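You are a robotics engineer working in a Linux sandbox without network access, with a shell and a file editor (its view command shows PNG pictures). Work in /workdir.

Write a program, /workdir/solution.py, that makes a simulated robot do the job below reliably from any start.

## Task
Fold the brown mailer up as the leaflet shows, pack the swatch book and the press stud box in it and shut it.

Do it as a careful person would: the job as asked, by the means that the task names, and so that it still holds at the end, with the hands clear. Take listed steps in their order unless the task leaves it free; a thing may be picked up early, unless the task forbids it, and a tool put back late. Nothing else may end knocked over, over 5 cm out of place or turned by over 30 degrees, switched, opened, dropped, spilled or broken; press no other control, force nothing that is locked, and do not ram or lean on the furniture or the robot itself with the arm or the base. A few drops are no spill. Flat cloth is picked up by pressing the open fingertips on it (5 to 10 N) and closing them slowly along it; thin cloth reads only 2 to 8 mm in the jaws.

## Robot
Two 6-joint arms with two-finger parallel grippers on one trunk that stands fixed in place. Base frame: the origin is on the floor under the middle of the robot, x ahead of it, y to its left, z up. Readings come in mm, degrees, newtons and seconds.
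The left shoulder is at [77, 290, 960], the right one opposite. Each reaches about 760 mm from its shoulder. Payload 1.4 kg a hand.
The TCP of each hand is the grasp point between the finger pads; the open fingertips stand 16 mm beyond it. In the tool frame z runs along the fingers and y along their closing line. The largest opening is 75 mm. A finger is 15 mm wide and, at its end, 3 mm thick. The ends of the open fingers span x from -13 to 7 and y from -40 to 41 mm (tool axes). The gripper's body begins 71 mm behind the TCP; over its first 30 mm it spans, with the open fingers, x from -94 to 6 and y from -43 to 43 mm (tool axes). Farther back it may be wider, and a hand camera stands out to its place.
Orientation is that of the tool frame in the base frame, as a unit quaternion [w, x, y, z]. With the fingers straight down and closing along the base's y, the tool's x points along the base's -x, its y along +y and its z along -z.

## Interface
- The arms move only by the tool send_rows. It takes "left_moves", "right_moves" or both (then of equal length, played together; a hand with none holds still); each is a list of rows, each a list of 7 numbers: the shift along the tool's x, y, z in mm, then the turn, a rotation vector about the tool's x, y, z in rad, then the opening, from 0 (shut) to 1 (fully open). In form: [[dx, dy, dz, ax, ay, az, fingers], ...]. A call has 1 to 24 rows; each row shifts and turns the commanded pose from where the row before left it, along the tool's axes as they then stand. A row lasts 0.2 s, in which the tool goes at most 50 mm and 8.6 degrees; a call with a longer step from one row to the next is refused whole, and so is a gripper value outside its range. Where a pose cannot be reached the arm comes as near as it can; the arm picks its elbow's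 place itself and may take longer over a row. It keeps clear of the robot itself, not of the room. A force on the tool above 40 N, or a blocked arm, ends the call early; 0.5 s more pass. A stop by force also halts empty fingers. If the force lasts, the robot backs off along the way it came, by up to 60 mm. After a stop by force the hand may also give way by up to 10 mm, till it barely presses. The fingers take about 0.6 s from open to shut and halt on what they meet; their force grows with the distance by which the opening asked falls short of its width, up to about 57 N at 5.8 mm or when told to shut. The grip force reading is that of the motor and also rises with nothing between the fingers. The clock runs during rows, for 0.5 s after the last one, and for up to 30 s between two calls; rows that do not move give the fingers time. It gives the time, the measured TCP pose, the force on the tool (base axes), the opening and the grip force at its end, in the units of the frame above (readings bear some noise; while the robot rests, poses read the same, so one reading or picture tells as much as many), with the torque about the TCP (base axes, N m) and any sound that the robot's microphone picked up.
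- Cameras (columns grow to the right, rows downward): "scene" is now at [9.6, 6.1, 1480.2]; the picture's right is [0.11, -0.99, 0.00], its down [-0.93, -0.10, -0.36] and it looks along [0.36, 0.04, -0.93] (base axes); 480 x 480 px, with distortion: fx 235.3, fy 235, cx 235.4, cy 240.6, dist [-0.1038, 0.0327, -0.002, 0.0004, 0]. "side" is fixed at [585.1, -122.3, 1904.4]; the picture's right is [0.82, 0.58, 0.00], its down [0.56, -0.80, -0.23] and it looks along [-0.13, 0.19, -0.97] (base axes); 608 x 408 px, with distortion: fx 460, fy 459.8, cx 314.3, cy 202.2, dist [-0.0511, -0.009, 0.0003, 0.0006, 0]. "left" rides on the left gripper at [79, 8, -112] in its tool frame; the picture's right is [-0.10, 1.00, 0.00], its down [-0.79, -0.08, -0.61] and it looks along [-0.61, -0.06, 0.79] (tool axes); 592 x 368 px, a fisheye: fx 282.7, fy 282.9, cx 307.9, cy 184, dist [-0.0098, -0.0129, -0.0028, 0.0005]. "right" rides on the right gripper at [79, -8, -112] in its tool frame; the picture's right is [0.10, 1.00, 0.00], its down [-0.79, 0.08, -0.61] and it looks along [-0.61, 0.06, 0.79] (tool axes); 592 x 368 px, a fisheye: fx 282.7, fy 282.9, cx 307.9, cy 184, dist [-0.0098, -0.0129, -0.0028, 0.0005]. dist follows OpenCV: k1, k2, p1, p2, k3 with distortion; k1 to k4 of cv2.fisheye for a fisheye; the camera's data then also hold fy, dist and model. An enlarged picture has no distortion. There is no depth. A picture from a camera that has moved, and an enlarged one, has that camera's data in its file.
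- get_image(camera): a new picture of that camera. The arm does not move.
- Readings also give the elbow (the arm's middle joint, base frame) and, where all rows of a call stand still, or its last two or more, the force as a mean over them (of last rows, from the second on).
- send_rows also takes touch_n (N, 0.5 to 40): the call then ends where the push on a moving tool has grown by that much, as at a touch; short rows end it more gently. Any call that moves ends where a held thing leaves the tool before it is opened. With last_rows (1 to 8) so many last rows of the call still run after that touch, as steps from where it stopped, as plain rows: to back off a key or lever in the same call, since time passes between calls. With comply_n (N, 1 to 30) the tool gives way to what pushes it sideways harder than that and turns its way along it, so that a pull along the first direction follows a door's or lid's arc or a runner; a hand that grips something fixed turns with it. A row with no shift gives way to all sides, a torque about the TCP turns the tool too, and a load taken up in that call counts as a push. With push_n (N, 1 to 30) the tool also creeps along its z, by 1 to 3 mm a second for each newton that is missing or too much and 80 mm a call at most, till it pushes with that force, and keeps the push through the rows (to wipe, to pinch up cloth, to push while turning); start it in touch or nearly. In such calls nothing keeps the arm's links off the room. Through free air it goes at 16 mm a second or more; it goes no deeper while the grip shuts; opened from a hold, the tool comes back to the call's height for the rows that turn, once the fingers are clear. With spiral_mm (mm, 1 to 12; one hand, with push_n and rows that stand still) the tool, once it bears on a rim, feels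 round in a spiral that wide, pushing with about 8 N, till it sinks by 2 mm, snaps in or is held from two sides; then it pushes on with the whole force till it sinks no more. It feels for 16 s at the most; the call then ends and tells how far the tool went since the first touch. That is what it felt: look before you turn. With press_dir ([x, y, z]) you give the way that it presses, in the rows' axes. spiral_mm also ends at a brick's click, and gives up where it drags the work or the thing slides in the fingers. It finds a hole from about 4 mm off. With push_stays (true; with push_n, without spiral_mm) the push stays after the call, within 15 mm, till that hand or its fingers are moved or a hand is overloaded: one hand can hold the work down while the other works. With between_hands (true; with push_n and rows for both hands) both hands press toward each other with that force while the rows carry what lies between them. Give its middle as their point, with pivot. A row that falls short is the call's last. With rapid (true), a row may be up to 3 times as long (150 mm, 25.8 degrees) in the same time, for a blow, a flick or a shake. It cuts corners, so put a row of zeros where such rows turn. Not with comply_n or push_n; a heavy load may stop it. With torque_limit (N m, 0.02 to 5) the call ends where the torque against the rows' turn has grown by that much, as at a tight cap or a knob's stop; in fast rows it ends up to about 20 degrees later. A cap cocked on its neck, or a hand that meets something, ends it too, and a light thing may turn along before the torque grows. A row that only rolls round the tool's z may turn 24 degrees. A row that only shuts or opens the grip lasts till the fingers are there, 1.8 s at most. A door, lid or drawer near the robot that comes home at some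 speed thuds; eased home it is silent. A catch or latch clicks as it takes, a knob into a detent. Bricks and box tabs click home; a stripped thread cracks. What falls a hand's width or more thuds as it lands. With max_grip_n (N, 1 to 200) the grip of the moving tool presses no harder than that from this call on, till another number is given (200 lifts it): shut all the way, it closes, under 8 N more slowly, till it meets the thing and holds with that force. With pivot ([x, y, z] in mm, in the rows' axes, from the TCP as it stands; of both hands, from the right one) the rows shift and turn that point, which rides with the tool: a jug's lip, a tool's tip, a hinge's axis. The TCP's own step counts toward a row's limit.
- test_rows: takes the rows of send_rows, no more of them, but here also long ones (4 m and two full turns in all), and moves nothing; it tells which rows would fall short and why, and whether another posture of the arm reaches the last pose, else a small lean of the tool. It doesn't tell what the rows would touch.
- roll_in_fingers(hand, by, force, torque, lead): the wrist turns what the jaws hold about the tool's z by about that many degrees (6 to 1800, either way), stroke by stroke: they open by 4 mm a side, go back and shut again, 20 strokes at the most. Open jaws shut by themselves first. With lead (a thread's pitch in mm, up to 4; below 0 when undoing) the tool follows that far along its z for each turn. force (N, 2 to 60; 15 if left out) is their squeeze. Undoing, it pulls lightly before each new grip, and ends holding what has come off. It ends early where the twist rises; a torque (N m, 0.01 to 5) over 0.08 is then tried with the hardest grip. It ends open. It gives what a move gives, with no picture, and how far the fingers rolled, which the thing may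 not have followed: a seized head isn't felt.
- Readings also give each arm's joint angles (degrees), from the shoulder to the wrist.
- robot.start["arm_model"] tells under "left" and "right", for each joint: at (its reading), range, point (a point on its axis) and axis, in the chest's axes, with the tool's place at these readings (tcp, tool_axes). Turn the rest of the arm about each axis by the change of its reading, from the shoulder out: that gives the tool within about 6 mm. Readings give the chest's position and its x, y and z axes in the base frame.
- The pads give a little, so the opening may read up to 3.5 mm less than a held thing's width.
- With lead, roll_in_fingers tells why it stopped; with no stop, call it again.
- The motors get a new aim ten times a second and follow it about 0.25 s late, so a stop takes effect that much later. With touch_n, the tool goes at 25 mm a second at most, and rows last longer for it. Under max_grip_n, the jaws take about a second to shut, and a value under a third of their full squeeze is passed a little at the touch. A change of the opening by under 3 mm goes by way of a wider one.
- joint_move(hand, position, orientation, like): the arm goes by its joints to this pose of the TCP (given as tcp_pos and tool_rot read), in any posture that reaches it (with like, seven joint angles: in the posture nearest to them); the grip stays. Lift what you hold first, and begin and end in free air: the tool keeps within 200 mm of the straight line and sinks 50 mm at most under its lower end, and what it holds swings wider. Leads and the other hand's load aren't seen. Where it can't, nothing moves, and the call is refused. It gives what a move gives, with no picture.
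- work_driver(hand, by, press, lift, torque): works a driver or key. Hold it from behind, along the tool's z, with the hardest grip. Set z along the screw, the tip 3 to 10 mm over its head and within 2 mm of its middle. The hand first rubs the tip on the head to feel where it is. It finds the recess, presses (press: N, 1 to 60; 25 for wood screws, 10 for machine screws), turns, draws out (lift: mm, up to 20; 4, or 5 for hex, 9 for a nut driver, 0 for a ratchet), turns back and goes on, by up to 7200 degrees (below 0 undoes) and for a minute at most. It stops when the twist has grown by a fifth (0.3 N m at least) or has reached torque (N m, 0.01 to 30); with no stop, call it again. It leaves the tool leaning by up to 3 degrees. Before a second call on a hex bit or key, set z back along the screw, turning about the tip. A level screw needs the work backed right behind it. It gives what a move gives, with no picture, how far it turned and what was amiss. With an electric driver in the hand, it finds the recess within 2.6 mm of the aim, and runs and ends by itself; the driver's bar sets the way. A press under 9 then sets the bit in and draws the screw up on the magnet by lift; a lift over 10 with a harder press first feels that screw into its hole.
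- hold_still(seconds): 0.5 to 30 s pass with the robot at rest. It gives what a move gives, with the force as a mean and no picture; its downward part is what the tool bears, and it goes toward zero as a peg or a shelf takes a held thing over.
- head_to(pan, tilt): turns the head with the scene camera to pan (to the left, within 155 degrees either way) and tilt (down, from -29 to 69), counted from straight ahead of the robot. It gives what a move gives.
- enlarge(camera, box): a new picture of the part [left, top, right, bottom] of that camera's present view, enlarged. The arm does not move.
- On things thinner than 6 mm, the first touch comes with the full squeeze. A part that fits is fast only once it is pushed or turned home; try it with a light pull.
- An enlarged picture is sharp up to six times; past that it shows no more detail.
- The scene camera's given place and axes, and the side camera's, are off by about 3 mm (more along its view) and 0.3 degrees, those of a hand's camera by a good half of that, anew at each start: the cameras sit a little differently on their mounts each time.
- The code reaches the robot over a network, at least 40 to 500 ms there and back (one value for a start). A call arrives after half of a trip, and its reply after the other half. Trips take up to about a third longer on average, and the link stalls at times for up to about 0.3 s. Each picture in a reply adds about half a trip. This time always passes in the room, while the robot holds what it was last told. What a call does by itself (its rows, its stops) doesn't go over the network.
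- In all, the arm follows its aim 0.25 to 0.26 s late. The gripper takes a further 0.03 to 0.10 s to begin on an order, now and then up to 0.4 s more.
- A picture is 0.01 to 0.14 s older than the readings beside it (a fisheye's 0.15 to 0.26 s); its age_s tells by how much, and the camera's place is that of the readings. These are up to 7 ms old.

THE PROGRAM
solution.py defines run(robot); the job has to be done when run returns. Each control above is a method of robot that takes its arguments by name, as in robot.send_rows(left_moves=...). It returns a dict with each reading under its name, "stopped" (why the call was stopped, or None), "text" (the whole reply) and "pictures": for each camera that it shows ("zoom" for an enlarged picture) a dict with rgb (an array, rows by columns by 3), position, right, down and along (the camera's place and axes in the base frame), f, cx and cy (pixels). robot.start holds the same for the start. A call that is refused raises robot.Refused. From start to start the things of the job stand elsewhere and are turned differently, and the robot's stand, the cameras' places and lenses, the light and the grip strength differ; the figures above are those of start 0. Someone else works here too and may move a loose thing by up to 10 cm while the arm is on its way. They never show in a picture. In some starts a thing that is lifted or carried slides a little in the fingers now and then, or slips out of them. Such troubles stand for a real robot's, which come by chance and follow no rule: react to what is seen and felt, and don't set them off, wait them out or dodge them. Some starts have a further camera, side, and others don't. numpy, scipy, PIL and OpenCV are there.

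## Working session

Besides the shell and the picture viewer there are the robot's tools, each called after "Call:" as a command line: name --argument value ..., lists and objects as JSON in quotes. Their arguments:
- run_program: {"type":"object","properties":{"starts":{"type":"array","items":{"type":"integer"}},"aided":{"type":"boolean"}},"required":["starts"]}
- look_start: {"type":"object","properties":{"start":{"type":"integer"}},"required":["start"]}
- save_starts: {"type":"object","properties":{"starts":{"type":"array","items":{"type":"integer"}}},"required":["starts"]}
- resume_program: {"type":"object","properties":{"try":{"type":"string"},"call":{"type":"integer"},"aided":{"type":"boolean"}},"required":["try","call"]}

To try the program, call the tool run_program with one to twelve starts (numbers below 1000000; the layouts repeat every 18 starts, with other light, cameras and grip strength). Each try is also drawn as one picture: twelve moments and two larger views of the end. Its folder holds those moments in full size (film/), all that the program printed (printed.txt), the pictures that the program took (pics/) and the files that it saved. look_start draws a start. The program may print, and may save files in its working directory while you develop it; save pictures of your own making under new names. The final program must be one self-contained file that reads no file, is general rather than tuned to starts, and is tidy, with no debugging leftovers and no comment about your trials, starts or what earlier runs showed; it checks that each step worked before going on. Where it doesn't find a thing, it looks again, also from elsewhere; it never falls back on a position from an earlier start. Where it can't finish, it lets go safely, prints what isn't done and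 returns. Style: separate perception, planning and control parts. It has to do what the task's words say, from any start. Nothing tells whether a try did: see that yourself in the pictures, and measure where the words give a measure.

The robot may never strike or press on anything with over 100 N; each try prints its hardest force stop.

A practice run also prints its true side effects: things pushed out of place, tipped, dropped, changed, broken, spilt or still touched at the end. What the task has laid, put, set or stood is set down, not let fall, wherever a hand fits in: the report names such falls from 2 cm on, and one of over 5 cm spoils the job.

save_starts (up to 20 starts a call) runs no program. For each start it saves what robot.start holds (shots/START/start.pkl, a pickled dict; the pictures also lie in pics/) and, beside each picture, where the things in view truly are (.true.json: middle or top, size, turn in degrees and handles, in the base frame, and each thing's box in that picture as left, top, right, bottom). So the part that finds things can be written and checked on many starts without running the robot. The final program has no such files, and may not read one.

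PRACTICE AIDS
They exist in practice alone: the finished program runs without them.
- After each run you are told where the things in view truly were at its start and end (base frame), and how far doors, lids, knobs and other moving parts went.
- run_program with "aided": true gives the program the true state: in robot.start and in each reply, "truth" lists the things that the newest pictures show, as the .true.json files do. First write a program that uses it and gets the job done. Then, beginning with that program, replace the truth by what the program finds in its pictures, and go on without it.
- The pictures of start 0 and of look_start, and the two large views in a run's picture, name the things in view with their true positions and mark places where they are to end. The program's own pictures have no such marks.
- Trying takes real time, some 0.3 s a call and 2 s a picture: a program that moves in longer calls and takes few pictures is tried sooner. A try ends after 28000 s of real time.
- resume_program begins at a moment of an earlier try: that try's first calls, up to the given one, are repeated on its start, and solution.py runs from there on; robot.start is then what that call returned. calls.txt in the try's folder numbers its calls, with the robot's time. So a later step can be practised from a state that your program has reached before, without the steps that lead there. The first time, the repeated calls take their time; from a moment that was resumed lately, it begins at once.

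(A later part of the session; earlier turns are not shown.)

```bash
cd /workdir && cat src/c_track.py src/d_ctl.py
```

```text
def first_hit(eye, points, solids):
    """How far along the sight line to each point the first solid lies: 1 at the point, infinite for none."""
    if not solids:
        return np.full(len(points), np.inf)
    planes = np.array(solids, np.float32).transpose(1, 0, 2)
    slope = planes[..., :3] @ (points - eye).T.astype(np.float32) + 1e-9
    crossing = -(planes[..., :3] @ eye.astype(np.float32) + planes[..., 3])[..., None] / slope
    enter, leave = np.where(slope < 0, crossing, 0).max(0), np.where(slope > 0, crossing, np.inf).min(0)
    return np.where((enter < leave) & (enter > 0), enter, np.inf).min(0)


def crowding(pixels, across):
    """How many edge points share each one's stretch of the picture."""
    apart = pixels[None] - pixels[:, None]
    over = (apart * across[:, None]).sum(-1) ** 2
    return (np.exp(-over / 8 - ((apart ** 2).sum(-1) - over) / 9) * (across @ across.T) ** 2).sum(1)


class MailerFit:
    """Fits the partly folded mailer to the edges in one view; `occluders` are solids that may hide it."""

    def __init__(self, view, occluders=()):
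        self.view, self.occluders = view, list(occluders)
        smooth = cv2.GaussianBlur(view.rgb, (0, 0), 0.8)
        warm = warmth(smooth)
        lit = smooth.mean(-1) > 45
        grey, brown = np.percentile(warm[lit], (6, 90))
        card = np.clip(((warm - grey) / max(brown - grey, 0.3) - 0.2) / 0.5, 0, 1)
        self.features = np.dstack([np.log(smooth.mean(-1) + 15), card]).astype(np.float32)

    def edges(self, mailer, names=PANELS, width=3.0):
        """The edge points in sight, their pixels, the ways across them, and whether card lies on either side."""
        view, eye, solids = self.view, self.view.pose.p, mailer.solids()
        owners, flat, points, tangents = [], [], [], []
        for name in names:
            p, t, creases = PANEL_EDGES[name]
            sharp = np.array([not c or mailer[c] > 25 for c in creases])
            pose = mailer.panel(name)
            owners += [name] * sharp.sum()
            flat.append(p[sharp]), points.append(pose(p[sharp])), tangents.append(t[sharp] @ pose.R.T)
        owners, flat, points, tangents = np.array(owners), np.vstack(flat), np.vstack(points), np.vstack(tangents)
        aside = np.cross(unit(points - eye), tangents)
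        keep = (first_hit(eye, points, solids + self.occluders) > 1) & view.shows(view.project(points), 6)
        owners, flat, points, tangents, aside = owners[keep], flat[keep], points[keep], tangents[keep], aside[keep]
        pixels, across = image_normals(view, points, unit(aside), tangents)
        step = unit(aside) * (width * np.linalg.norm(points - eye, axis=1) / view.data["f"])[:, None]

        def card_at(targets):
            depth = first_hit(eye, targets, solids)
            hit = np.abs(mailer.pose.inv()(eye + np.minimum(depth, 9)[:, None] * (targets - eye)))
            return np.isfinite(depth) & ~np.all((hit > (*SLOT[0], 0)) & (hit < (*SLOT[2], CARD)), axis=1)

        card = np.stack([card_at(points - step), card_at(points + step)], -1)
        return SimpleNamespace(owners=owners, flat=flat, points=points, pixels=pixels, across=across, card=card,
                               width=width, weight=np.minimum(np.linalg.norm(aside, axis=1), 1 / crowding(pixels, across)))

    def support(self, edges, pixels):
        """How well the picture bears out each edge point if it lay at `pixels`: up to 1, below 0 if not."""
        if not len(edges.points):
            return np.zeros(pixels.shape[:-1])
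        grid = pixels.reshape(-1, len(edges.points), 2)
        left, before, after, right = (sample(self.features, grid + k * edges.width * edges.across)
                                      for k in (-1, -1 / 3, 1 / 3, 1))
        wrong = np.abs(left[..., 1] - edges.card[:, 0]) + np.abs(right[..., 1] - edges.card[:, 1])
        outline = np.diff(edges.card.astype(int))[:, 0]
        step = after - before
        contrast = np.where(outline, 1.5 * outline * step[..., 1], 0.9 * np.tanh(np.abs(step[..., 0]) / 0.2))
        return np.clip(contrast - 0.2 - 0.6 * wrong, -0.8, 1.3).reshape(pixels.shape[:-1])

    def slide(self, mailer, reach, turn, names=PANELS):
        """The best place on a grid of shifts and turns along the table."""
        scale = self.view.data["f"] / np.linalg.norm(mailer.pose.p - self.view.pose.p)
        edges = self.edges(mailer, names, max(3.0, 0.4 * reach * scale))
        local = mailer.pose.inv()(edges.points)
        shifts = np.linspace(-reach, reach, 13)
        poses = [mailer.pose.nudged(vec(x, y, 0, 0, 0, a)) for x in shifts for y in shifts
                 for a in np.linspace(-turn, turn, 9)]
        scores = self.support(edges, self.view.project(np.array([pose(local) for pose in poses]))) @ edges.weight
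        return mailer.changed(pose=poses[scores.argmax()])

    def scan(self, mailer, name, low, high):
        """The best angle of one crease."""
        angles = np.arange(low, high + 0.1, 0.75 if len(family(name)) > 3 else 1.25)
        scores = []
        for angle in angles:
            edges = self.edges(mailer.changed({name: angle}), family(name))
            scores.append(self.support(edges, edges.pixels) @ edges.weight - 0.03 * abs(angle - mailer[name]))
        return mailer.changed({name: angles[np.argmax(scores)]})

    def refine(self, mailer, spread, creases):
        """Settles the pose (within `spread`) and the angles of `creases` on the nearest edges."""
        def varied(x):
            return mailer.changed({name: mailer[name] + a for name, a in zip(creases, x[6:])}, mailer.pose.nudged(x))

        def pixels_at(x):
            state, points = varied(x), np.zeros_like(edges.flat)
            for name in set(edges.owners):
                points[edges.owners == name] = state.panel(name)(edges.flat[edges.owners == name])
            return self.view.project(points)

        x = np.zeros(6 + len(creases))
        prior = np.diag(1 / np.square(np.r_[spread, np.full(len(creases), 2.0)]))
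        for reach in (4, 2.5, 1.5):
            edges = self.edges(varied(x))
            if len(edges.points) < 20:
                break
            steps = np.arange(-reach, reach + 0.1, 0.25)
            scores = self.support(edges, edges.pixels + steps[:, None, None] * edges.across)
            best = (scores - 0.02 * steps[:, None] ** 2).argmax(0)
            found = (scores.max(0) > 0.25) & (best > 0) & (best < len(steps) - 1)
            jacobian = np.stack([((pixels_at(x + 0.01 * e) - edges.pixels) * edges.across).sum(1) / 0.01
                                 for e in np.eye(len(x))], 1)
            x = x + robust_step(jacobian[found], steps[best][found], prior, x, reach)[0]
        return varied(x)

    def agreement(self, mailer, names=PANELS):
        """The share of these panels' edge points in sight that the picture bears out, and their count."""
        edges = self.edges(mailer, names)
        scores = self.support(edges, edges.pixels + vec(-1, 0, 1)[:, None, None] * edges.across).max(0)
        return (scores > 0.1).sum() / max(len(scores), 1), len(scores)

    def follow(self, mailer, ranges):
        """Finds the mailer near its last state; `ranges` bounds the creases that may have changed much."""
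        changing = {member for name in ranges for member in family(name)}
        steady = [name for name in PANELS if name not in changing]
        mailer = self.slide(self.slide(mailer, 24, 8, steady), 6, 2, steady)
        for again in (False, True):
            for name, (low, high) in ranges.items():
                mailer = self.scan(mailer, name, low, high)
            if not again:
                mailer = self.slide(self.slide(mailer, 12, 3), 4, 1)
        return self.refine(mailer, (3, 3, 0.01, 0.001, 0.001, 1), list(PANELS)[1:])



# =============================================================================
# Control
# =============================================================================

JOINT_LAG = vec(0.2, 0.75, 0.35, 0.35, 0.35, 0.35)    # degrees by which friction holds a joint back
JOINT_SAG = vec(0, 0.2, 0, 0.1, 0, 0)
NO_FORCE = np.zeros(3)


class Aim:
    """What a hand is to do at one moment: its true pose, the force it exerts, its opening in mm."""

    def __init__(self, pose, force=NO_FORCE, opening=None):
        self.pose, self.force, self.opening = pose, np.asarray(force, float), opening

    def toward(self, other, share):
        turn = from_rotvec(to_rotvec(other.pose.R @ self.pose.R.T) * share)
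        tip = self.pose(TIP) + (other.pose(TIP) - self.pose(TIP)) * share
        return Aim(tool_at(tip, turn @ self.pose.R), self.force + (other.force - self.force) * share, other.opening)


class Arm:
    """Turns aims into rows, making up for the arm's errors, softness and friction."""

    def __init__(self, hand, rig):
        self.hand, self.side, self.rig = hand, SIDE[hand], rig
        self.errors = ArmErrors(hand)
        self.way = np.zeros(6)
        self.command, self.unsure = self.read_pose(), True
        self.goal_joints = self.read_joints()
        self.aim = Aim(self.errors.tool(self.goal_joints), opening=self.width)

    def reading(self, name):
        return self.rig.readings[f"{self.hand}_{name}"]

    def read_pose(self):
        return Pose(self.reading("tcp_pos"), Rotation.from_quat(np.roll(self.reading("tool_rot"), -1)).as_matrix())

    def read_joints(self):
        """Joint angles that agree with the TCP reading, which is the finer of the two."""
        by_joints = forward(self.hand, np.delete(self.reading("joint angles"), 2))
        pose = self.read_pose()
        return inverse(self.hand, pose.nudged(by_joints.minus(pose) * (0, 0, 0, 0.5, 0.5, 0.5)))[0]

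    @property
    def width(self):
        return float(self.reading("width"))

    @property
    def force(self):
        """What the tool exerts."""
        readings = self.rig.readings
        return -vec(*readings.get(f"{self.hand}_mean force", readings[f"{self.hand}_contact_force"]))

    @property
    def pose(self):
        force = self.force
        return self.errors.tool(self.read_joints(), self.way[0], force if np.linalg.norm(force) > 2.5 else None)

    @property
    def tip(self):
        return self.pose(TIP)

    def joints_for(self, aim):
        """Joint readings for an aim; at the edge of the arm's reach the fingers lean away from the robot."""
        tip = aim.pose(TIP)
        axis = unit(np.cross(tip - arm_base(self.hand), EZ))
        for lean in range(16):
            q, margin = self.errors.joints(tool_at(tip, from_rotvec(axis * lean) @ aim.pose.R), aim.force)
            if margin > 0:
                return q
        q, margin = self.errors.joints(aim.pose, aim.force)
        if margin < -3:
            raise Failure(f"the {self.hand} arm does not reach {aim.pose.p.round()}")
        return q

    def command_for(self, aim):
        q = self.joints_for(aim)
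        self.way = np.clip(self.way + (q - self.goal_joints) / 0.15, -1, 1)
        self.goal_joints = q
        self.aim = Aim(aim.pose, aim.force, self.aim.opening if aim.opening is None else aim.opening)
        q = q + JOINT_LAG * self.way - JOINT_SAG + SERVO_GIVE * push_torques(self.hand, q, aim.force)
        q = np.clip(q, JOINT_LOW + 1, JOINT_HIGH - 1)
        q[2] = max(q[2], 24.0)
        return forward(self.hand, q)

    def row_to(self, command):
        step = command.pose.minus(self.command)
        row = [*(step[:3] @ self.command.R), *np.radians(step[3:] @ self.command.R),
               np.clip(command.opening / FULL_OPENING, 0, 1)]
        self.command = command.pose
        return [float(value) for value in row]


class Rig:
    """The robot: its two arms, its cameras and its latest readings."""

    def __init__(self, robot):
        self.robot = robot
        self.readings = robot.start
        self.left, self.right = Arm("left", self), Arm("right", self)
        self.arms = (self.left, self.right)
        self.heard = ""

    def call(self, name, **arguments):
        reply = getattr(self.robot, name)(**arguments)
        if "left_tcp_pos" in reply:
            self.readings = reply
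            self.heard += reply["text"]
        return reply

    def picture(self, camera):
        return self.call("get_image", camera=camera)["pictures"][camera]

    def play(self, paths, rest=0):
        """Plays one aim a row for each arm in `paths`, then `rest` still rows."""
        self.send([{arm: Aim(arm.command_for(path[min(i, len(path) - 1)]), opening=arm.aim.opening)
                    for arm, path in paths.items()} for i in range(max(map(len, paths.values())) + rest)])

    def send(self, commands):
        """Sends commanded poses in steps that a row allows; goes on where a flap merely left the fingers."""
        steps, last = [], {arm: Aim(arm.command) for arm in commands[0]}
        for ends in commands:
            ways = [ends[arm].pose.minus(last[arm].pose) for arm in ends]
            parts = 1 + int(max(max(np.linalg.norm(way[:3]) / 46, np.linalg.norm(way[3:]) / 8.3) for way in ways))
            steps += [{arm: last[arm].toward(ends[arm], (k + 1) / parts) for arm in ends} for k in range(parts)]
            last = ends
        for part in np.array_split(np.arange(len(steps)), (len(steps) + 23) // 24):
            rows = {f"{arm.hand}_moves": [arm.row_to(steps[i][arm]) for i in part] for arm in last}
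            stopped = self.call("send_rows", **rows)["stopped"]
            if stopped:
                wanted = {arm: Aim(arm.command, opening=arm.aim.opening) for arm in self.arms}
                for arm in self.arms:
                    arm.command, arm.unsure = arm.read_pose(), True
                if "left the tool" not in stopped:
                    raise Failure(f"a move was {stopped}")
                done = part[0] + int(re.search(r"row (\d+)", stopped)[1])
                return self.send([wanted | step for step in steps[done - 1:] + steps[-1:]])

    def grip(self, arm, opening, force=200):
        """Opens or shuts the fingers on the spot; they press no harder than `force` from now on."""
        arm.aim.opening = opening
        rows = [arm.row_to(Aim(arm.command, opening=opening))] * 2
        self.call("send_rows", max_grip_n=force, **{f"{arm.hand}_moves": rows})

    def move(self, aims, speed=12.0, turn=5.0, rest=0):
        """Moves arms in step along straight lines through their lists of aims, at most `speed` mm a row."""
        paths = {arm: [] for arm in aims}
        last = {arm: arm.aim for arm in aims}
        for i in range(max(map(len, aims.values()))):
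            ends = {arm: way[min(i, len(way) - 1)] for arm, way in aims.items()}
            count = 1 + int(max(max(np.linalg.norm(ends[arm].pose(TIP) - last[arm].pose(TIP)) / speed,
                                    np.linalg.norm(ends[arm].pose.minus(last[arm].pose)[3:]) / turn,
                                    np.linalg.norm(ends[arm].force - last[arm].force) / 2.5) for arm in aims))
            for arm in aims:
                paths[arm] += [last[arm].toward(ends[arm], (k + 1) / count) for k in range(count)]
            last = ends
        self.play(paths, rest)

    def swing(self, aims, rest=0):
        """Moves arms through free air to their aims, evenly in their joints."""
        for arm in aims:
            if getattr(arm, "unsure", True):
                self.rebase(arm)
        ends = {arm: arm.joints_for(aim) for arm, aim in aims.items()}
        count = 2 + int(max(max(np.abs(ends[arm] - arm.goal_joints).max() / 7,
                                np.linalg.norm(aims[arm].pose.p - arm.aim.pose.p) / 35) for arm in aims))
        self.play({arm: [Aim(arm.errors.tool(q), opening=aim.opening)
                         for q in np.linspace(arm.goal_joints, ends[arm], count + 1)[1:-1]] + [aim]
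                   for arm, aim in aims.items()}, rest)

    def rebase(self, arm):
        """Makes the robot's own commanded pose known again; the hand has to be in free air."""
        pose = arm.read_pose()
        self.call("joint_move", hand=arm.hand, position=pose.p.tolist(),
                  orientation=np.roll(Rotation.from_matrix(pose.R).as_quat(), 1).tolist(),
                  like=list(arm.reading("joint angles")))
        arm.command, arm.unsure = pose, False
        arm.goal_joints = inverse(arm.hand, pose)[0]
        arm.aim = Aim(arm.errors.tool(arm.goal_joints), opening=arm.aim.opening)


class Job:
    def __init__(self, robot):
        self.rig = Rig(robot)
        self.left, self.right = self.rig.arms
        self.scene = None
        self.box = None

    def park(self, *arms):
        self.rig.swing({arm: Aim(tool_at((270, 390 * arm.side, 940), tool_axes(0)), opening=0) for arm in arms})

    def close_up(self, points):
        """An enlarged scene picture that holds the given points."""
        pixels = self.scene.project(points)
        middle = (pixels.min(0) + pixels.max(0)) / 2
        half = max(np.ptp(pixels, axis=0).max() / 2, 38)
        box = np.clip(np.r_[middle - half, middle + half], 0, self.scene.rgb.shape[0] - 1)
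        reply = self.rig.call("enlarge", camera="scene", box=[int(v) for v in box])
        return View(reply["pictures"]["zoom"], self.scene.pose)

    def survey(self):
        self.rig.call("head_to", pan=0, tilt=60)
        self.park(*self.rig.arms)
        for arm in self.rig.arms:
            self.rig.rebase(arm)
        self.scene = View(self.rig.picture("scene"))
        rough, score = search_blank(self.scene)
        view = self.close_up(rough(np.c_[OUTLINE, np.zeros(len(OUTLINE))]))
        level = fit_blank(view, rough, (20, 20, 0.01, 0.001, 0.001, 5), (20, 10, 5, 3))[0]
        seen, _, agreeing = fit_blank(view, level, (5, 5, 5, 0.3, 0.3, 1), (3, 3))
        self.box = on_table(*seen.p[:2], seen.heading)
        self.scene.pose = self.box @ seen.inv() @ self.scene.pose

    def calibrate(self, arm):
        shots = []
        target = self.box((40, 20 * arm.side, 0))
        azimuth = atan2(*(target - arm_base(arm.hand))[1::-1])
        for roll, lean, toward, distance in ((-90, 25, 0, 290), (-55, 30, -90, 270), (-20, 0, 0, 250), (0, 30, 0, 330),
                                             (30, 30, 90, 280), (60, 15, 180, 250), (95, 25, 30, 300), (90, 15, -90, 240)):
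            R = tool_axes(azimuth + roll * arm.side, lean, azimuth + toward * arm.side)
            pose = tool_at(target, R, arm.errors.camera((0, 0, distance)))
            pose = pose.shifted(EZ * max(0, TABLE_Z + 75 - pose.p[2]))
            if arm.errors.joints(pose)[1] > 4:
                self.rig.swing({arm: Aim(pose, opening=0)}, rest=2)
                shots.append((arm.read_joints(), arm.way[0], self.rig.picture(arm.hand)))
        arm.errors, agreeing = fit_arm_errors(arm.hand, shots, self.box)
        arm.aim.pose = arm.errors.tool(arm.goal_joints)
        say('cal', len(shots), agreeing, arm.errors.params)
        self.park(arm)
```

```bash
cd /workdir && cat src/x_ch.py src/x_lid.py src/y_exp.py src/z_dev.py
```

```text
# ---- choreography draft ----
ANG={}
WALL={-1:'front',1:'back'}
def lift_ear(job,Wk,w):
    X=84*w if w<0 else 77;E=tool_axes(0,-6,-90);at=(0,-3,16);e=vec(X,155.2,0);P=3
    sw(job,Wk,A(e+11*EY+70*EZ,E,g=0,at=at))
    go(job,Wk,A(e+8*EY+8*EZ,E,at=at))
    go(job,Wk,A(e+6*EY,E,(0,0,-1),at=at),A(e,E,(0,-1.5,-1.5),at=at),A(e,E,(0,-P,-1.5),at=at),speed=4,rest=2)
    go(job,Wk,*[A(crease('left front ear',t)(e),rx(t*(.6 if w<0 else .3))@E,rx(t)@vec(0,-P,ip(t,0,0,8,1,16,1,24,.7)),at=at) for t in range(4,37,4)],speed=6,turn=5,rest=1);where(job,Wk,'ear')
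    p=Wk.aim.pose;job.rig.move({Wk:[Aim(p),Aim(p.shifted(job.box.R@EY*Wk.side*20+30*EZ))]})
def pinch_raise(job,Wk,w,top=35):
    E=tool_axes(0,52,-90);top=top+3*w;low=(0,18,16);n=WALL[w]
    sw(job,Wk,A((92*w,185,50),E,g=30,at=low));go(job,Wk,A((92*w,170,10),E,at=low));go(job,Wk,A((92*w,165,1),E,at=low),A((92*w,144,1),E,at=low),speed=6)
    grip=A(crease('left front ear',38)((104*w,124,1.4)),E)
    go(job,Wk,grip,speed=6);go(job,Wk,Aim(grip.pose,opening=0),rest=4);where(job,Wk,'pinch')
    def at(t,f): T=crease(n,t);return Aim(T@grip.pose,T.R@EZ*f)
    go(job,Wk,*[at(t,2.5+w*.7) for t in np.arange(4,top+1,4)],turn=6,rest=3);where(job,Wk,'up');peek(job,'up',(90*w,100*Wk.side,20),150)
    go(job,Wk,at(top*.7,0),at(top*.45,0));p=at(top*.45,0).pose
    go(job,Wk,Aim(p,opening=20),rest=2);go(job,Wk,Aim(p@Pose((0,0,-55))))
    go(job,Wk,A((82*w,146,45),E,g=0,at=(0,3,16)));go(job,Wk,A((82*w,146,3),E,(0,0,-1.5),at=(0,3,16)),speed=8,rest=8);peek(job,'flat',(90*w,100*Wk.side,20),150);go(job,Wk,A((88*w,175,55),E))
    ANG[n]=14
def bend_front(job,Wk):
    def f(th,r,lean,F=(0,0,0)): T=crease('front',th);return A(T((-59-r,45,-2)),tool_axes(-90,lean,0),T.R@vec(*F),0)
    go(job,Wk,A((-115,170,80),tool_axes(-35,20,-70),g=0),A((-135,70,60),tool_axes(-90,8,0)),speed=25,turn=7)
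    go(job,Wk,A((-132,45,2),tool_axes(-90,15,0)),A((-117,45,2),tool_axes(-90,22,0),(2,0,0)));ANG['front']=0
    go(job,Wk,*[f(t,ip(t,10,56,50,52,120,52,140,48),ip(t,10,22,50,30,90,30,140,10),(ip(t,10,2.5,50,0,115,0,140,2),0,ip(t,10,0,40,2.5,80,3.5,95,4.5,130,5,140,8))) for t in [*range(10,81,10),*range(90,141,5)]],speed=10)
    W(job,Wk,'F',15);peek(job,'F140',(-40,0,20),170)
    go(job,Wk,*[f(t,50,20) for t in range(130,65,-15)],A((-85,70,110),tool_axes(-70,20,0)),speed=15);ANG['front']=80
def rod(th,Y=62,F=0):
    sk=ip(th,30,35,100,8);T=crease('back',th)
    return A(T((59+ip(th,20,205,60,190),Y,-6)),tool_axes(sk,ip(th,10,62,35,78),sk-90),T.R@EZ*F,0)
def bend_back(job,Wk):
    sw(job,Wk,rod(28,170));go(job,Wk,rod(5,120),speed=20);ANG['back']=0;go(job,Wk,rod(3,110),rod(3,75),rod(12,60))
    go(job,Wk,*[rod(t,ip(t,30,58,70,42),ip(t,15,0,40,1.1)) for t in range(25,146,10)],speed=22)
    W(job,Wk,'B',1);peek(job,'B140',(0,0,50),230);W(job,Wk,'B',19);peek(job,'B140',(0,0,50),230)
    go(job,Wk,*[rod(t,50) for t in range(140,69,-10)],rod(68,170),speed=30);ANG['back']=77
def sweep_ear(job,Wk,w):
    n=f'left {WALL[w]} ear';E=ry(-18*(w>0))@tool_axes(85,35,-95);phi=ANG[WALL[w]]
    def at(e,F=0,r=41):
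        T=folded(n,{WALL[w]:phi+ip(e,-10,0,10,6,90,0,140,-3),n:e});return A(T((w*83,100+r,-ip(e,0,3,90,6,140,6))),E,T.R@EZ*F,0)
    sw(job,Wk,A((92*w,185,70),E,g=0));go(job,Wk,A((92*w,175,22),E),A((92*w,141,22),E),speed=15)
    go(job,Wk,*[at(e,ip(e,0,0,10,1)) for e in range(0,146,12)],speed=9,rest=6);where(job,Wk,'ear');peek(job,'ear',(0,100*Wk.side,30),130,'scene')
    go(job,Wk,*[at(e) for e in (125,105,85,65)],A((45*w,175,35),E),speed=15);ANG[f'{Wk.hand} {WALL[w]} ear']=80
def walk_under(job,Wk):
    fa=(6,-31.5,16);fb=(6,31.5,16);mid=(6,0,16);e=234.5
    def O(yaw,roll,lean): return rz(-yaw)@ry(-roll)@tool_axes(90,lean,-90)
    sw(job,Wk,A((31.5,e+12,60),O(12,-2,-4),g=60,at=fa));go(job,Wk,A((31.5,e+9,8),O(12,-2,-4),at=fa))
    go(job,Wk,A((31.5,e+8,0),O(12,-2,-4),(0,0,-1),at=fa),A((31.5,e,0),O(12,-2,-4),(0,-1.5,-1.5),at=fa),A((31.5,e,0),O(12,-2,-4),(0,-3,-1.5),at=fa),speed=4,rest=2);where(job,Wk,'touch')
    go(job,Wk,A((31.5,e,13),O(12,11,-4),(0,-3,.3),at=fa),A((31.5,e,13),O(0,11,-4),(0,-3,.3),at=fa),A((-31.5,e,1),O(-6,11,-4),(0,-3,.3),at=fb),
       A((-31.5,e-6,10),O(-6,0,30),(0,-3,.5),at=fb),A((0,e-8,10),O(0,0,30),(0,-1,.5),at=mid),speed=3,turn=4)
    def arc(th,F=0,P=0): T=crease('left outer',th);return A(T((0,103.3+ip(th,10,122,40,118,65,108),ip(th,10,-6,50,0))),O(0,0,40),T.R@vec(0,-P,F),at=mid)
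    go(job,Wk,*[arc(t,.8,ip(t,20,1.2,45,0)) for t in range(10,71,10)],speed=10,rest=2);where(job,Wk,'outer');peek(job,'outer',(0,100*Wk.side,30),130,'scene')
    go(job,Wk,*[arc(t) for t in (55,40,25)],A((0,245,50),O(0,0,30),at=mid),speed=15);ANG[f'{Wk.hand} outer']=30
def ear_pt(n,phi,r,e,ea): w=-1 if n=='front' else 1;k=f'left {n} ear';return folded(k,{n:phi,k:ea})((w*(59+r),100+e,1.4))
def press_ears(job,arm):
    E=tool_axes(90,46,-90);at=(-26,0,-4);W=('front','back')
    def aim(phi,F,e,ear,dz=0,tilt=0):
        P=[ear_pt(n,p,ip(e,29,57.5,55.2,43),e,ear) for n,p in zip(W,phi)]
        return A((P[0]+P[1])/2+dz*EZ,ry(tilt-atan2(P[1][2]-P[0][2],P[1][0]-P[0][0]))@E,(0,-.1*F,-F),P[1][0]-P[0][0]-11,at)
    for attempt in range(2):
        p0=vec(*[ANG[n] for n in W]);e=next((e for e in range(38,52) if aim(p0,0,e,74).opening<75),52);p1=vec(90,90);say('e',e)
        sw(job,arm,aim(p0,0,e,74,45));go(job,arm,aim(p0,0,e,74,5));go(job,arm,aim(p0,4,e,74),speed=3,rest=1)
        go(job,arm,*[aim(p0+(p1-p0)*u,4+7*u,e,74+8*u) for u in np.linspace(0,1,8)[1:]],rest=3);box=job.box
        for k in range(3):
            where(job,arm,'up');ANG.update(front=88,back=88);track(job,F=(65,98),B=(65,98));p=vec(*[ANG[n] for n in W])
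            if p.min()>85.5: return
            if p.min()<76: break
            p1=p1+.8*np.clip(90-p,-3,8);now=job.box;job.box=box;go(job,arm,aim(p1,11,e,82,0,.8*(p1[0]-p1[1])),speed=1.5,turn=3,rest=3);job.box=now
        unhold(job,arm,60);track(job,F=(55,95),B=(55,95))
    raise Failure('ears')
HF=tool_axes(-25,50,-115);HS=tool_axes(0,35,-90);HI=rx(-18)@tool_axes(0,25,0)

def hold_inside(job,arm,f=17): sw(job,arm,A((-10,150,115),rx(-25)@tool_axes(30,20,0),g=0));sw(job,arm,A((0,15,105),HI,g=0));hold(job,arm,0,8,f,HI)
def leave_inside(job,arm): unhold(job,arm,105);sw(job,arm,A((-10,170,115),rx(-25)@tool_axes(30,20,0),g=0))
def roll_aim(o,t,i,F=(0,0,0),r=44,off=1.5,roll=15,g=None,X=-3):
    T=folded('left inner',{'left outer':o,'left top':t,'left inner':i});p=T((X,171+r,-off))
    if g is None: g=56 if t<89 else min(56,(105.5-p[1])/cos(roll))
    return A(p,rx(-roll)@tool_axes(0,33,0),F,g,at=(0,-g/2,14))
def roll_over(job,Wk):
    E=tool_axes(0,33,0);P=(0,100*Wk.side,30)
    sw(job,Wk,roll_aim(30,0,0,r=105,roll=15));go(job,Wk,roll_aim(10,0,0,r=80,roll=15));go(job,Wk,roll_aim(12,0,0,r=62,off=5,roll=15))
    go(job,Wk,*[roll_aim(o,3,0,rx(o)@EZ*ip(o,35,0,70,.8),r=ip(o,30,50,70,42),off=ip(o,30,15,70,4),roll=ip(o,50,30,90,18)) for o in range(30,91,10)],*[roll_aim(90,t,0,rx(90+t)@EZ*2.2,off=3,r=ip(t,0,44,90,38)) for t in range(15,91,15)],speed=10,rest=3);where(job,Wk,'t90');peek(job,'t90',P,130,'scene')
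    go(job,Wk,*[roll_aim(90,90,i,(0,0,-3),r=ip(i,40,36,70,42,90,46),off=0,roll=ip(i,30,15,80,0)) for i in range(10,71,10)],speed=5,rest=3);where(job,Wk,'i');peek(job,'i70',P,130,'scene');peek(job,'h',cam=Wk.hand)
    go(job,Wk,roll_aim(90,90,80,(0,0,-3),r=44,off=0,roll=0),roll_aim(90,90,88,(0,0,-5),r=46,off=0,roll=0),A((-3,100,15),E,(0,0,-8),g=7),speed=2,rest=5);where(job,Wk,'pinch');peek(job,'pinch',P,130,'scene')
    go(job,Wk,A((-3,100,20),E),A((-3,100,20),E,g=40),rest=3);go(job,Wk,A((-20,100,110),E));sw(job,Wk,A((0,230,120),tool_axes(0,10,0)));peek(job,'end',(0,50*Wk.side,30),130,'scene')
def clamp_wall(job,arm,f=9):
    E=tool_axes(0,33,0);sw(job,arm,A((-20,100,110),E,g=36));go(job,arm,A((-3,100,30),E));go(job,arm,A((-3,100,18),E,g=14),A((-3,100,15),E,(0,0,-f),g=7),speed=5,rest=2)
def unclamp(job,arm):
    E=tool_axes(0,33,0);go(job,arm,A((-3,100,20),E),A((-3,100,20),E,g=36),rest=3);go(job,arm,A((-20,100,110),E));sw(job,arm,A((0,230,120),tool_axes(0,10,0)))

# ---- lid draft ----
def rails(job,arm,f=9):
    E=tool_axes(90,42,-90);at=(-22,0,0);p=vec(-22,99,64)
    sw(job,arm,A(p+(0,20,45),E,g=34,at=at));go(job,arm,A(p+6*EZ,E,at=at));go(job,arm,A(p,E,(0,0,-f),at=at),speed=4)
def unrails(job,arm): unhold(job,arm,15);go(job,arm,A((-30,170,110),tool_axes(90,42,-90)),speed=25)
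def fold_wing(job,Wk):
    n='left wing';E=tool_axes(88,52,-92)
    def at(w,F=0,r=44):
        T=folded(n,{'back':ANG['back'],'lid':ANG['lid']+ip(w,-10,0,10,9,45,8,90,0,140,-4,156,-6),n:w});return A(T((171,91.6+r,-ip(w,0,3,90,5,140,5))),E,T.R@EZ*F,0)
    p=at(-20).pose(TIP)
    sw(job,Wk,A(p+(0,45,15),E,g=0));go(job,Wk,at(-20),speed=15)
    go(job,Wk,*[at(w,ip(w,0,0,10,2.2,125,2.2,156,3.5)) for w in range(0,157,12)],speed=9,rest=3);W(job,Wk,'wing',10);peek(job,'wing',(50,60*Wk.side,110),130,'scene')
    go(job,Wk,*[at(w) for w in (140,125,105,85,65)],A((20,180,130),E),speed=15);ANG[f'{Wk.hand} wing']=80
def fold_tuck(job,Wk,top=88):
    E=ry(90)@tool_axes(90,45,-90)
    def at(t,back=0,g=None,F=0):
        a={'back':ANG['back'],'lid':ANG['lid']-t*.05,'tuck':t};T=folded('tuck',a)
        return Aim(T@tool_at((234.3+22,62,1.45),E)@Pose((0,0,-back)),folded('lid',a).R@EZ*-F,g)
    sw(job,Wk,A((20,180,230),tool_axes(90,45,-90),g=30));sw(job,Wk,at(0,60,30));go(job,Wk,at(0));job.rig.grip(Wk,0,20);where(job,Wk,'pinch')
    go(job,Wk,*[at(t,F=1.2) for t in np.linspace(0,top,13)[1:]],turn=8.2,rest=2);where(job,Wk,'tuck');peek(job,'tuck',(40,0,140),150,'side')
    go(job,Wk,*[at(t) for t in np.linspace(top,top/2,7)],turn=8.2);job.rig.grip(Wk,22);go(job,Wk,at(top/2,60),speed=20);ANG['tuck']=top/2
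    sw(job,Wk,A((0,200,230),tool_axes(70,20,-90),g=0))
def fence(job,arm):
    E=tool_axes(-8,55,-98);at=(7.5,3,16);p=vec(60,15,0)
    sw(job,arm,A((70,190,90),tool_axes(0,48,-85),g=0));go(job,arm,A((88,135,55),tool_axes(0,55,-90),at=at),A(p+(14,10,20),E,at=at),speed=22,turn=7)
    go(job,arm,A(p+(8,0,5),E,at=at),A(p+4*EZ,E,at=at),A(p,E,(0,0,-12),at=at),speed=6);where(job,arm,'fence')
def shut_lid(job,Wk,tau=113,r=42,G=44):
    Y=-20;f1=(7,-G/2,16);f2=(7,G/2+1,16)
    def E(lean): return ry(-lean)@tool_axes(-90,42,-90)
    def at(lam,t,off=0):
        a={'back':ANG['back'],'lid':lam-ANG['back'],'tuck':t};T=folded('tuck',a)
        N1=ip(t,t0,12,88,190)/r;N2=max(0,(ip(lam,l0,0,110,220)-N1*(r+114*cos(t)))/110)
        return A(T((234.3+r,Y,-off)),E(np.clip(lam-112,10,34)),(T.R@EZ*N1+folded('lid',a).R@EZ*N2)*(off==0),G,f1)
    l0=ANG['back']+ANG['lid'];t0=ANG['tuck']
    sw(job,Wk,Aim(at(l0,t0,14).pose.shifted((0,170,20)),opening=G));go(job,Wk,Aim(at(l0,t0,14).pose.shifted((0,15,12))),speed=25);go(job,Wk,at(l0,t0,6))
    go(job,Wk,*[at(max(l,l0),max(t,t0)) for l,t in((l0,t0),(95,50),(100,60),(105,70),(111,81),(117,91),(123,99))],speed=8,rest=2);bias=vec(0,0,0);a=at(131,89)
    for l,t in((129,103),(136,tau),(143,tau),(149,tau),(153,tau),(157,tau-2),(161,tau-6)):
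        a=at(l,t)
        for k in range(3):
            go(job,Wk,Aim(a.pose.shifted(bias),a.force),speed=5,rest=1);e=(job.box.inv()(Wk.tip)-a.pose(TIP))*(1,0,1);bias=np.clip(bias-.8*e,-35,35)
            if np.linalg.norm(e)<3: break
        peek(job,'arc%d'%l,(0,0,80),130,'side');say(k,e,bias)
        if l==149: peek(job,'h',cam=Wk.hand)
    where(job,Wk,'in');peek(job,'in',(0,0,80),130,'side');peek(job,'h',cam=Wk.hand)
    def on(lam,lean,g,F,b=0): return A(folded('lid',{'back':ANG['back'],'lid':lam-ANG['back']})((192,Y,0))+bias*b,E(lean),F,g,(7,g/2+1,16))
    go(job,Wk,*[on(163+7*u,32-16*u,G+(75-G)*u,(ip(u,0,2.5,.5,-.7),0,-5-1.5*u),1-u) for u in np.linspace(0,1,9)[1:]],speed=9,rest=1);where(job,Wk,'in2');peek(job,'in2',(0,0,80),130,'side')
    go(job,Wk,on(175,5,75,(0,0,-6)),on(183,-5,75,(0,0,-7)),speed=5);W(job,Wk,'down',10);peek(job,'down',(0,0,60),130,'side')
    unhold(job,Wk,70);W(job,Wk,'off',3);peek(job,'off',(0,0,60),130,'scene')


# ---- experiment helpers ----
MIRROR=np.diag([1.,-1,1])
def A(p,Rm,f=(0,0,0),g=None,at=TIP): return Aim(tool_at(p,Rm,vec(*at)),vec(*f),g)
def placed(job,arm,a):
    M=np.diag([1.,arm.side,1])
    return Aim(job.box@Pose(M@a.pose.p,M@a.pose.R@M),job.box.R@M@a.force,a.opening)
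def go(job,arm,*aims,**k): job.rig.move({arm:[placed(job,arm,a) for a in aims]},**k)
def sw(job,arm,a): job.rig.swing({arm:placed(job,arm,a)})
def W(job,arm,l='',t=.5): job.rig.call('hold_still',seconds=t);where(job,arm,l)
def ip(x,*pairs): return np.interp(x,pairs[::2],pairs[1::2])
def refit(job,guess):
    if DRY: job.box=guess;return
    view=job.close_up(guess(np.c_[OUTLINE,np.zeros(len(OUTLINE))]))
    b,_,n=fit_blank(view,guess,(20,20,.01,.001,.001,5),(30,20,10,5,3,3));job.box=on_table(*b.p[:2],b.heading);say('box',job.box.p,job.box.heading,n)
def hold(job,arm,x,y,f=26,H=tool_axes(-105,35,-105),g=0):
    sw(job,arm,A((x,y,75),H,g=g));go(job,arm,A((x,y,14),H));go(job,arm,A((x,y,7),H),A((x,y,7),H,(0,0,-f)),speed=4)
def unhold(job,arm,h=70):
    p=arm.aim.pose;job.rig.move({arm:[Aim(p),Aim(p.shifted(h*EZ))]})
def brace(job,arm,f): job.rig.move({arm:[Aim(arm.aim.pose,job.box.R@(vec(*f)*(1,arm.side,1)))]})
def track(job,**ranges):
    ranges={LONG[k]:v for k,v in ranges.items()};g=Mailer(job.box,ANG);P=g.corners();px=job.scene.project(P);c=(px.min(0)+px.max(0))/2;h=np.ptp(px,axis=0).max()/2+10
    r=job.rig.call('enlarge',camera='scene',box=[int(v) for v in np.r_[c-h,c+h]])
    f=MailerFit(View(r['pictures']['zoom'],job.scene.pose),[s for a in job.rig.arms for s in hand_solids(a.hand,a.pose,a.width)])
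    m=f.follow(g,ranges);job.box=on_table(*m.pose.p[:2],m.pose.heading);ANG.update(m.angles);job.ang=dict(ANG);T={};e=''
    for t in r.get('truth') or []:
        if t['name']=='brown mailer': e=job.box.minus(on_table(t['centre'][0]+2.8,t['centre'][1]-2,t['yaw']+90))[[0,1,5]].round()
        if 'moves' in t: T[ABBR[t['name'][13:]]]=t['now']
    say('[%d] track'%job.rig.robot.n,job.box.p[:2],job.box.heading,e,'%.2f/%d'%f.agreement(m),' '.join(f"{k}={m[n]:.0f}"+(f"({T[k]:.0f})" if k in T and abs(T[k]-m[n])>2 else '') for k,n in LONG.items() if max(abs(m[n]),abs(T.get(k,0)))>2.5))
    cv2.imwrite('pk_%03d_track.jpg'%job.rig.robot.n,r['pictures']['zoom']['rgb'][...,::-1])
LONG={(n[0].upper()+''.join(w[0] for w in n.split()[1:]) if ' ' in n else {'front':'F','back':'B'}.get(n,n)):n for n in PANELS if n!='floor'}

# ---- development harness ----
import pickle, base64, zlib, traceback, sys, io
np.set_printoptions(precision=1, suppress=True, linewidth=200, legacy='1.25')
DRY=False;_OUT=None;_SEEN=set()
def say(*a):
    print(*[round(float(x),2) if isinstance(x,(float,np.floating)) else x for x in a],file=_OUT,flush=True)
class Spy:
    def __init__(s,robot,n): s._r=robot;s.start=robot.start;s.Refused=robot.Refused;s.n=n;s.log=[];s.keys=set(robot.start)|{'taken','truth','left_mean force','right_mean force'}
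    def __getattr__(s,name):
        def f(**k):
            s.n+=1
            r=getattr(s._r,name)(**k)
            s.log.append((s.n,name,k,{a:b for a,b in r.items()}))
            ex={a:r[a] for a in r if a not in s.keys and 'allow a turn' not in a and 'of its own' not in a}
            odd=[l for l in r['text'].split('\n') if ':' not in l and name not in('enlarge','get_image')]
            if ex or r['stopped'] or odd: say('  #',s.n,name,r['stopped'],ex,odd)
            return r
        return f
class _P(pickle.Pickler):
    def persistent_id(s,o):
        if isinstance(o,Spy): return 'robot'
        if isinstance(o,type) and globals().get(o.__name__) is o and o.__name__!='Rotation': return o.__name__
        if isinstance(o,np.ndarray) and o.size>50000: return o.shape
def dumps(o): b=io.BytesIO();_P(b).dump(o);return b.getvalue()
def loads(b,spy=None):
    class U(pickle.Unpickler):
        def persistent_load(s,i): return spy if i=='robot' else np.zeros(i,'f') if isinstance(i,tuple) else globals()[i]
    return U(io.BytesIO(b)).load()
def checkpoint(job,name):
    job.ang=dict(ANG);n=job.rig.robot.n;open(f'ck_{name}.pkl','wb').write(pickle.dumps((n,dumps(job))));say('== CK',name,'call',n,'t',job.rig.readings['time_s'])
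ABBR={'front wall':'F','back wall':'B','lid':'lid','tuck flap':'tuck'}
for _n in('left','right'):
    for _a,_b in(('front ear','fe'),('back ear','be'),('outer wall','o'),('wall top','t'),('inner wall','i'),('lid wing','w')): ABBR[_n+' '+_a]=_n[0].upper()+_b
def peek(job,label,pt=(30,0,30),half=170,cam='side'):
    """enlarged picture of a fixed camera, prints true state if aided"""
    if cam=='scene': v=job.scene
    elif cam=='side': v=job._side
    if cam in SIDE: r=job.rig.call('get_image',camera=cam)
    else:
        if v is None: return
        P=job.box(pt);c=v.project(P);b=half*v.data['f']/v.pose.inv()(P)[2];H,W=v.rgb.shape[:2]
        r=job.rig.call('enlarge',camera=cam,box=[int(x) for x in np.clip(np.r_[c-b,c+b],0,[W,H,W,H])])
    a={};s=''
    for t in r.get('truth') or []:
        if 'moves' in t: a[ABBR[t['name'][13:]]]=t['now']
        if t['name']=='brown mailer': s=f"box d{job.box.inv()(t['centre']).round()} a{wrap(t['yaw']+90-job.box.heading):.0f} t{t['tilt']}"
    say('[%d]'%job.rig.robot.n,label,s,' '.join(f'{k}={v:.0f}' for k,v in sorted(a.items()) if abs(v)>.9))
    im=list(r['pictures'].values())[0]['rgb'];cv2.imwrite('pk_%03d_%s.jpg'%(job.rig.robot.n,label.replace(' ','_')),im[...,::-1])
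    return a
def where(job,arm,label=''):
    b=job.box;say('   ',arm.hand[0],label,'tip',b.inv()(arm.tip),'err',(arm.tip-arm.aim.pose(TIP))@b.R,'F',arm.force@b.R,'w',arm.width)
def run(robot):
    global _OUT
    _OUT=open('out.txt','w');spy=Spy(robot,0)
    try:
        if STATE:
            spy.n,b=pickle.loads(zlib.decompress(base64.b64decode(STATE)));job=loads(b,spy)
            if 'left_tcp_pos' in robot.start: job.rig.readings=robot.start
            ANG.update(getattr(job,'ang',{}))
            spy.keys|=set(job.rig.readings)
        else:
            job=Job(spy);p=robot.start['pictures'].get('side');job._side=View(p) if p else None
        experiment(job)
    except Exception:
        say(*[l.strip()[-60:] for l in traceback.format_exc().split("\n") if l.startswith("  File")],traceback.format_exc()[-200:])
    pickle.dump([(n,a,k,{x:({c:{u:w for u,w in p.items() if u!='rgb'} for c,p in y.items()} if x=='pictures' else y) for x,y in r.items()}) for n,a,k,r in spy.log],open('log.pkl','wb'))
```

```bash
cd /workdir && for f in exp/e9.py exp/e21.py exp/e22.py exp/e24.py exp/e25.py exp/e26.py tools/build.py tools/last.sh tools/lib.py; do echo "#### $f"; cat $f; done
```

```text
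#### exp/e9.py
def experiment(job):
    rig=job.rig;L,R=rig.arms
    H=tool_axes(0,10,-90);goal=on_table(400,0,0)
    rig.swing({a:placed(job,a,A((20,118,40),H)) for a in(L,R)})
    rig.move({a:[placed(job,a,A((20,118,8),H))] for a in(L,R)})
    rig.move({a:[placed(job,a,A((20,118,3),H)),placed(job,a,A((20,118,3),H,(0,0,-8)))] for a in(L,R)},speed=4)
    job.box=goal;P={}
    for a in(L,R):
        e=placed(job,a,A((20,118,3),H,(0,0,-8)));f=e.force+4.0*unit(e.pose.p-a.aim.pose.p);P[a]=[Aim(a.aim.pose,f),Aim(e.pose,f)]
    rig.move(P,speed=6,turn=3);W(job,L,'slid');where(job,R)
    rig.move({a:[Aim(a.aim.pose,(0,0,-6)),Aim(a.aim.pose),Aim(a.aim.pose.shifted(50*EZ))] for a in(L,R)});job.park(L,R)
    refit(job,goal);peek(job,'canon');checkpoint(job,'canon')
    hold(job,L,45,-10,21)
    def front(th):
        r=ip(th,30,61.3,70,50);P=ip(th,0,10,20,10,35,6,65,0);out=vec(-cos(th),0,sin(th));n=vec(sin(th),0,cos(th))
        return A(vec(-59,30,1.4)+r*out-1.4*n,tool_axes(-90,ip(th,0,1,35,25,100,35,140,30),0),-P*out+n*ip(th,0,0,5,2.3,15,3.3,60,2.3),at=(0,3,16))
    F=tool_axes(-90,1,0)
    sw(job,R,A((-135,40,50),tool_axes(-90,10,0),g=0));go(job,R,A((-128,30,8),F))
    brace(job,L,(-6,0,-21))
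    go(job,R,A((-127,30,0),F,(0,0,-1)),A((-123,30,0),F,(2,0,-1.5)),A((-123,30,0),F,(10,0,-1.5)),speed=4);W(job,R,'touch')
    for a,b in((0,5),(5,10),(10,20),(20,30),(30,45),(45,75),(75,145)):
        go(job,R,*[front(t) for t in range(a+5,b+1,5)],speed=6);W(job,R,f'f{b}',4 if b>140 else .5);peek(job,f'front{b}')
    go(job,R,*[front(t) for t in (120,95)],A((-110,30,60),tool_axes(-90,20,0)),A((-110,90,110),F));peek(job,'rel')
    unhold(job,L);hold(job,L,35,40,23,tool_axes(-90,35,-90))
    checkpoint(job,'front')
    def back(th):
        P=ip(th,0,10,20,10,35,7);out=vec(cos(th),0,sin(th));n=vec(-sin(th),0,cos(th))
        return A(vec(59,114,1.4)+58.5*out-1.4*n,ry(-th*.8)@tool_axes(93),-P*out+n*ip(th,0,0,5,2.8,15,3.8,60,2.8),at=(0,3,16))
    N=tool_axes(93)
    sw(job,R,A((125,135,60),N));go(job,R,A((125,130,8),N))
    brace(job,L,(4,0,-23))
    go(job,R,A((125,128,0),N,(0,0,-1)),A((121,120,0),N,(-1,-1,-1)),A((121,114,0),N,(-1,-1.5,-1.5)),A((121,114,0),N,(-10,0,-1.5)),speed=4);W(job,R,'touch');peek(job,'notch',(110,-100,0),70)
    for a,b in((0,10),(10,20),(20,35)):
        go(job,R,*[back(t) for t in range(a+5,b+1,5)],speed=6);W(job,R,f'b{b}');peek(job,f'back{b}')
    p=R.aim.pose;rig.move({R:[Aim(p),Aim(p@Pose((0,0,-40)))]});peek(job,'rel')
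    checkpoint(job,'back1')
#### exp/e21.py
def experiment(job):
    rig=job.rig;L,R=rig.arms;FB=dict(F=(55,95),B=(55,95))
    hold(job,L,25,25,15,HF)
    lift_ear(job,R,-1);pinch_raise(job,R,-1);brace(job,L,(-2.5,0,-13));bend_front(job,R)
    unhold(job,L);hold(job,L,10,15,17,rx(-25)@tool_axes(0,15,0));sw(job,R,A((60,190,90),tool_axes(0,20,-90)));track(job,F=(50,95));checkpoint(job,'F')
    lift_ear(job,R,1);pinch_raise(job,R,1,40)
    unhold(job,L,100);hold(job,L,0,176,18,tool_axes(90,33,-90),72);track(job,B=(0,30));checkpoint(job,'B0');bend_back(job,R);track(job,B=(50,95));checkpoint(job,'B')
    unhold(job,L);hold_inside(job,L)
    for w in(1,-1): sweep_ear(job,R,w)
    leave_inside(job,L);hold_inside(job,R);track(job,**FB)
    for w in(1,-1): sweep_ear(job,L,w)
    track(job,**FB);checkpoint(job,'E')
    walk_under(job,L);leave_inside(job,R);track(job,Lo=(0,50),**FB);checkpoint(job,'O')
    press_ears(job,R);checkpoint(job,'P')
    roll_over(job,L)
    unhold(job,R,60);ANG.update({LONG[k]:90 for k in 'Lo Lt Li Lfe Lbe'.split()});track(job,**FB);checkpoint(job,'L')
#### exp/e22.py
def experiment(job):
    rig=job.rig;L,R=rig.arms;FB=dict(F=(55,95),B=(55,95))
    E=tool_axes(0,52,0);sw(job,R,A((10,100,100),E,g=36));go(job,R,A((28,100,30),E))
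    go(job,R,A((28,100,26),E,g=18),speed=5);go(job,R,A((28,100,24),E,g=8.8),rest=2);where(job,R);peek(job,'light',(0,-95,20),60,'scene')
    for f in (3,8,13): go(job,R,A((28,100,15),E,(0,0,-f)),speed=4,rest=2);where(job,R);peek(job,'stroke',(0,-95,20),100,'scene')
    peek(job,'hh',cam='right');go(job,R,A((28,100,20),E));go(job,R,A((28,100,20),E,g=36),rest=2);go(job,R,A((10,100,100),E));sw(job,R,A((0,230,120),tool_axes(0,10,0)))
    track(job,**FB);checkpoint(job,'R')
#### exp/e24.py
def experiment(job):
    rig=job.rig;L,R=rig.arms
    def tr(**k):
        ANG['lid']+=ANG['back']-91;ANG['back']=91;track(job,lid=(-20,25),**k);ANG['lid']+=ANG['back']-91;ANG['back']=91
    rails(job,R,13);tr(Lw=(0,100));fold_wing(job,L);unrails(job,R);tr(Lw=(0,100));checkpoint(job,'W')
    fence(job,R);tr(tuck=(20,80));checkpoint(job,'Fe');shut_lid(job,L);checkpoint(job,'S')
#### exp/e25.py
def experiment(job):
    rig=job.rig;L,R=rig.arms
    shut_lid(job,L);checkpoint(job,'S');unhold(job,R,30);go(job,R,A((100,190,70),tool_axes(0,48,-85)),speed=25);job.park(L,R);rig.call('hold_still',seconds=20);peek(job,'off2',(0,0,60),130,'scene')
#### exp/e26.py
def experiment(job):
    rig=job.rig;rig.call('head_to',pan=0,tilt=60)
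    rig.swing({a:Aim(tool_at((205,440*a.side,965),tool_axes(0)),opening=0) for a in rig.arms})
    r=rig.call('get_image',camera='scene');job.scene=View(r['pictures']['scene']);T={t['name']:t for t in r['truth']};D=dict(scene=r['pictures']['scene'],truth=T)
    D['table']=job.close_up(block((170,-520,740),(800,620,740))).data
    for n in('swatch book','press stud box'):
        if n in T: D[n]=job.close_up(block((-90,-90,0),(90,90,0))+T[n]['centre']).data
    pickle.dump(D,open('survey.pkl','wb'))
#### tools/build.py
#!/usr/bin/env python3
"""build.py exp_file [run ckname]  -> solution.py (dev build)"""
import sys,glob,zlib,base64,pickle
src=''.join(open(f).read() for f in sorted(glob.glob('/workdir/src/[a-z]_*.py')))
st=''
if len(sys.argv)>2:
    run=glob.glob(f'/workdir/runs/{sys.argv[2]}*')[0];b=open(f'{run}/ck_{sys.argv[3]}.pkl','rb').read();print('resume',run.split('/')[-1],'call',pickle.loads(b)[0]);st=base64.b64encode(zlib.compress(b)).decode()
code=src+f'\nSTATE="{st}"\n'+open(sys.argv[1]).read()
compile(code,'solution.py','exec');open('/workdir/solution.py','w').write(code)
#### tools/last.sh
#!/bin/bash
# last.sh [cols scale [filter]] : print out.txt of newest run and montage its peeks
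cd /workdir; R=$(ls -dt runs/*|head -1); echo $R $(date +%T); sed 's/  */ /g' $R/out.txt
rm -f pics/m.png; F=$(ls $R/pk_*.jpg 2>/dev/null | grep -E "${3:-.}"); [ -n "$F" ] && tools/mont.py pics/m.png ${1:-4} ${2:-0.6} $F
#### tools/lib.py
import sys,glob,pickle,json
exec(''.join(open(f).read() for f in sorted(glob.glob('/workdir/src/[a-z]_*.py'))))
```

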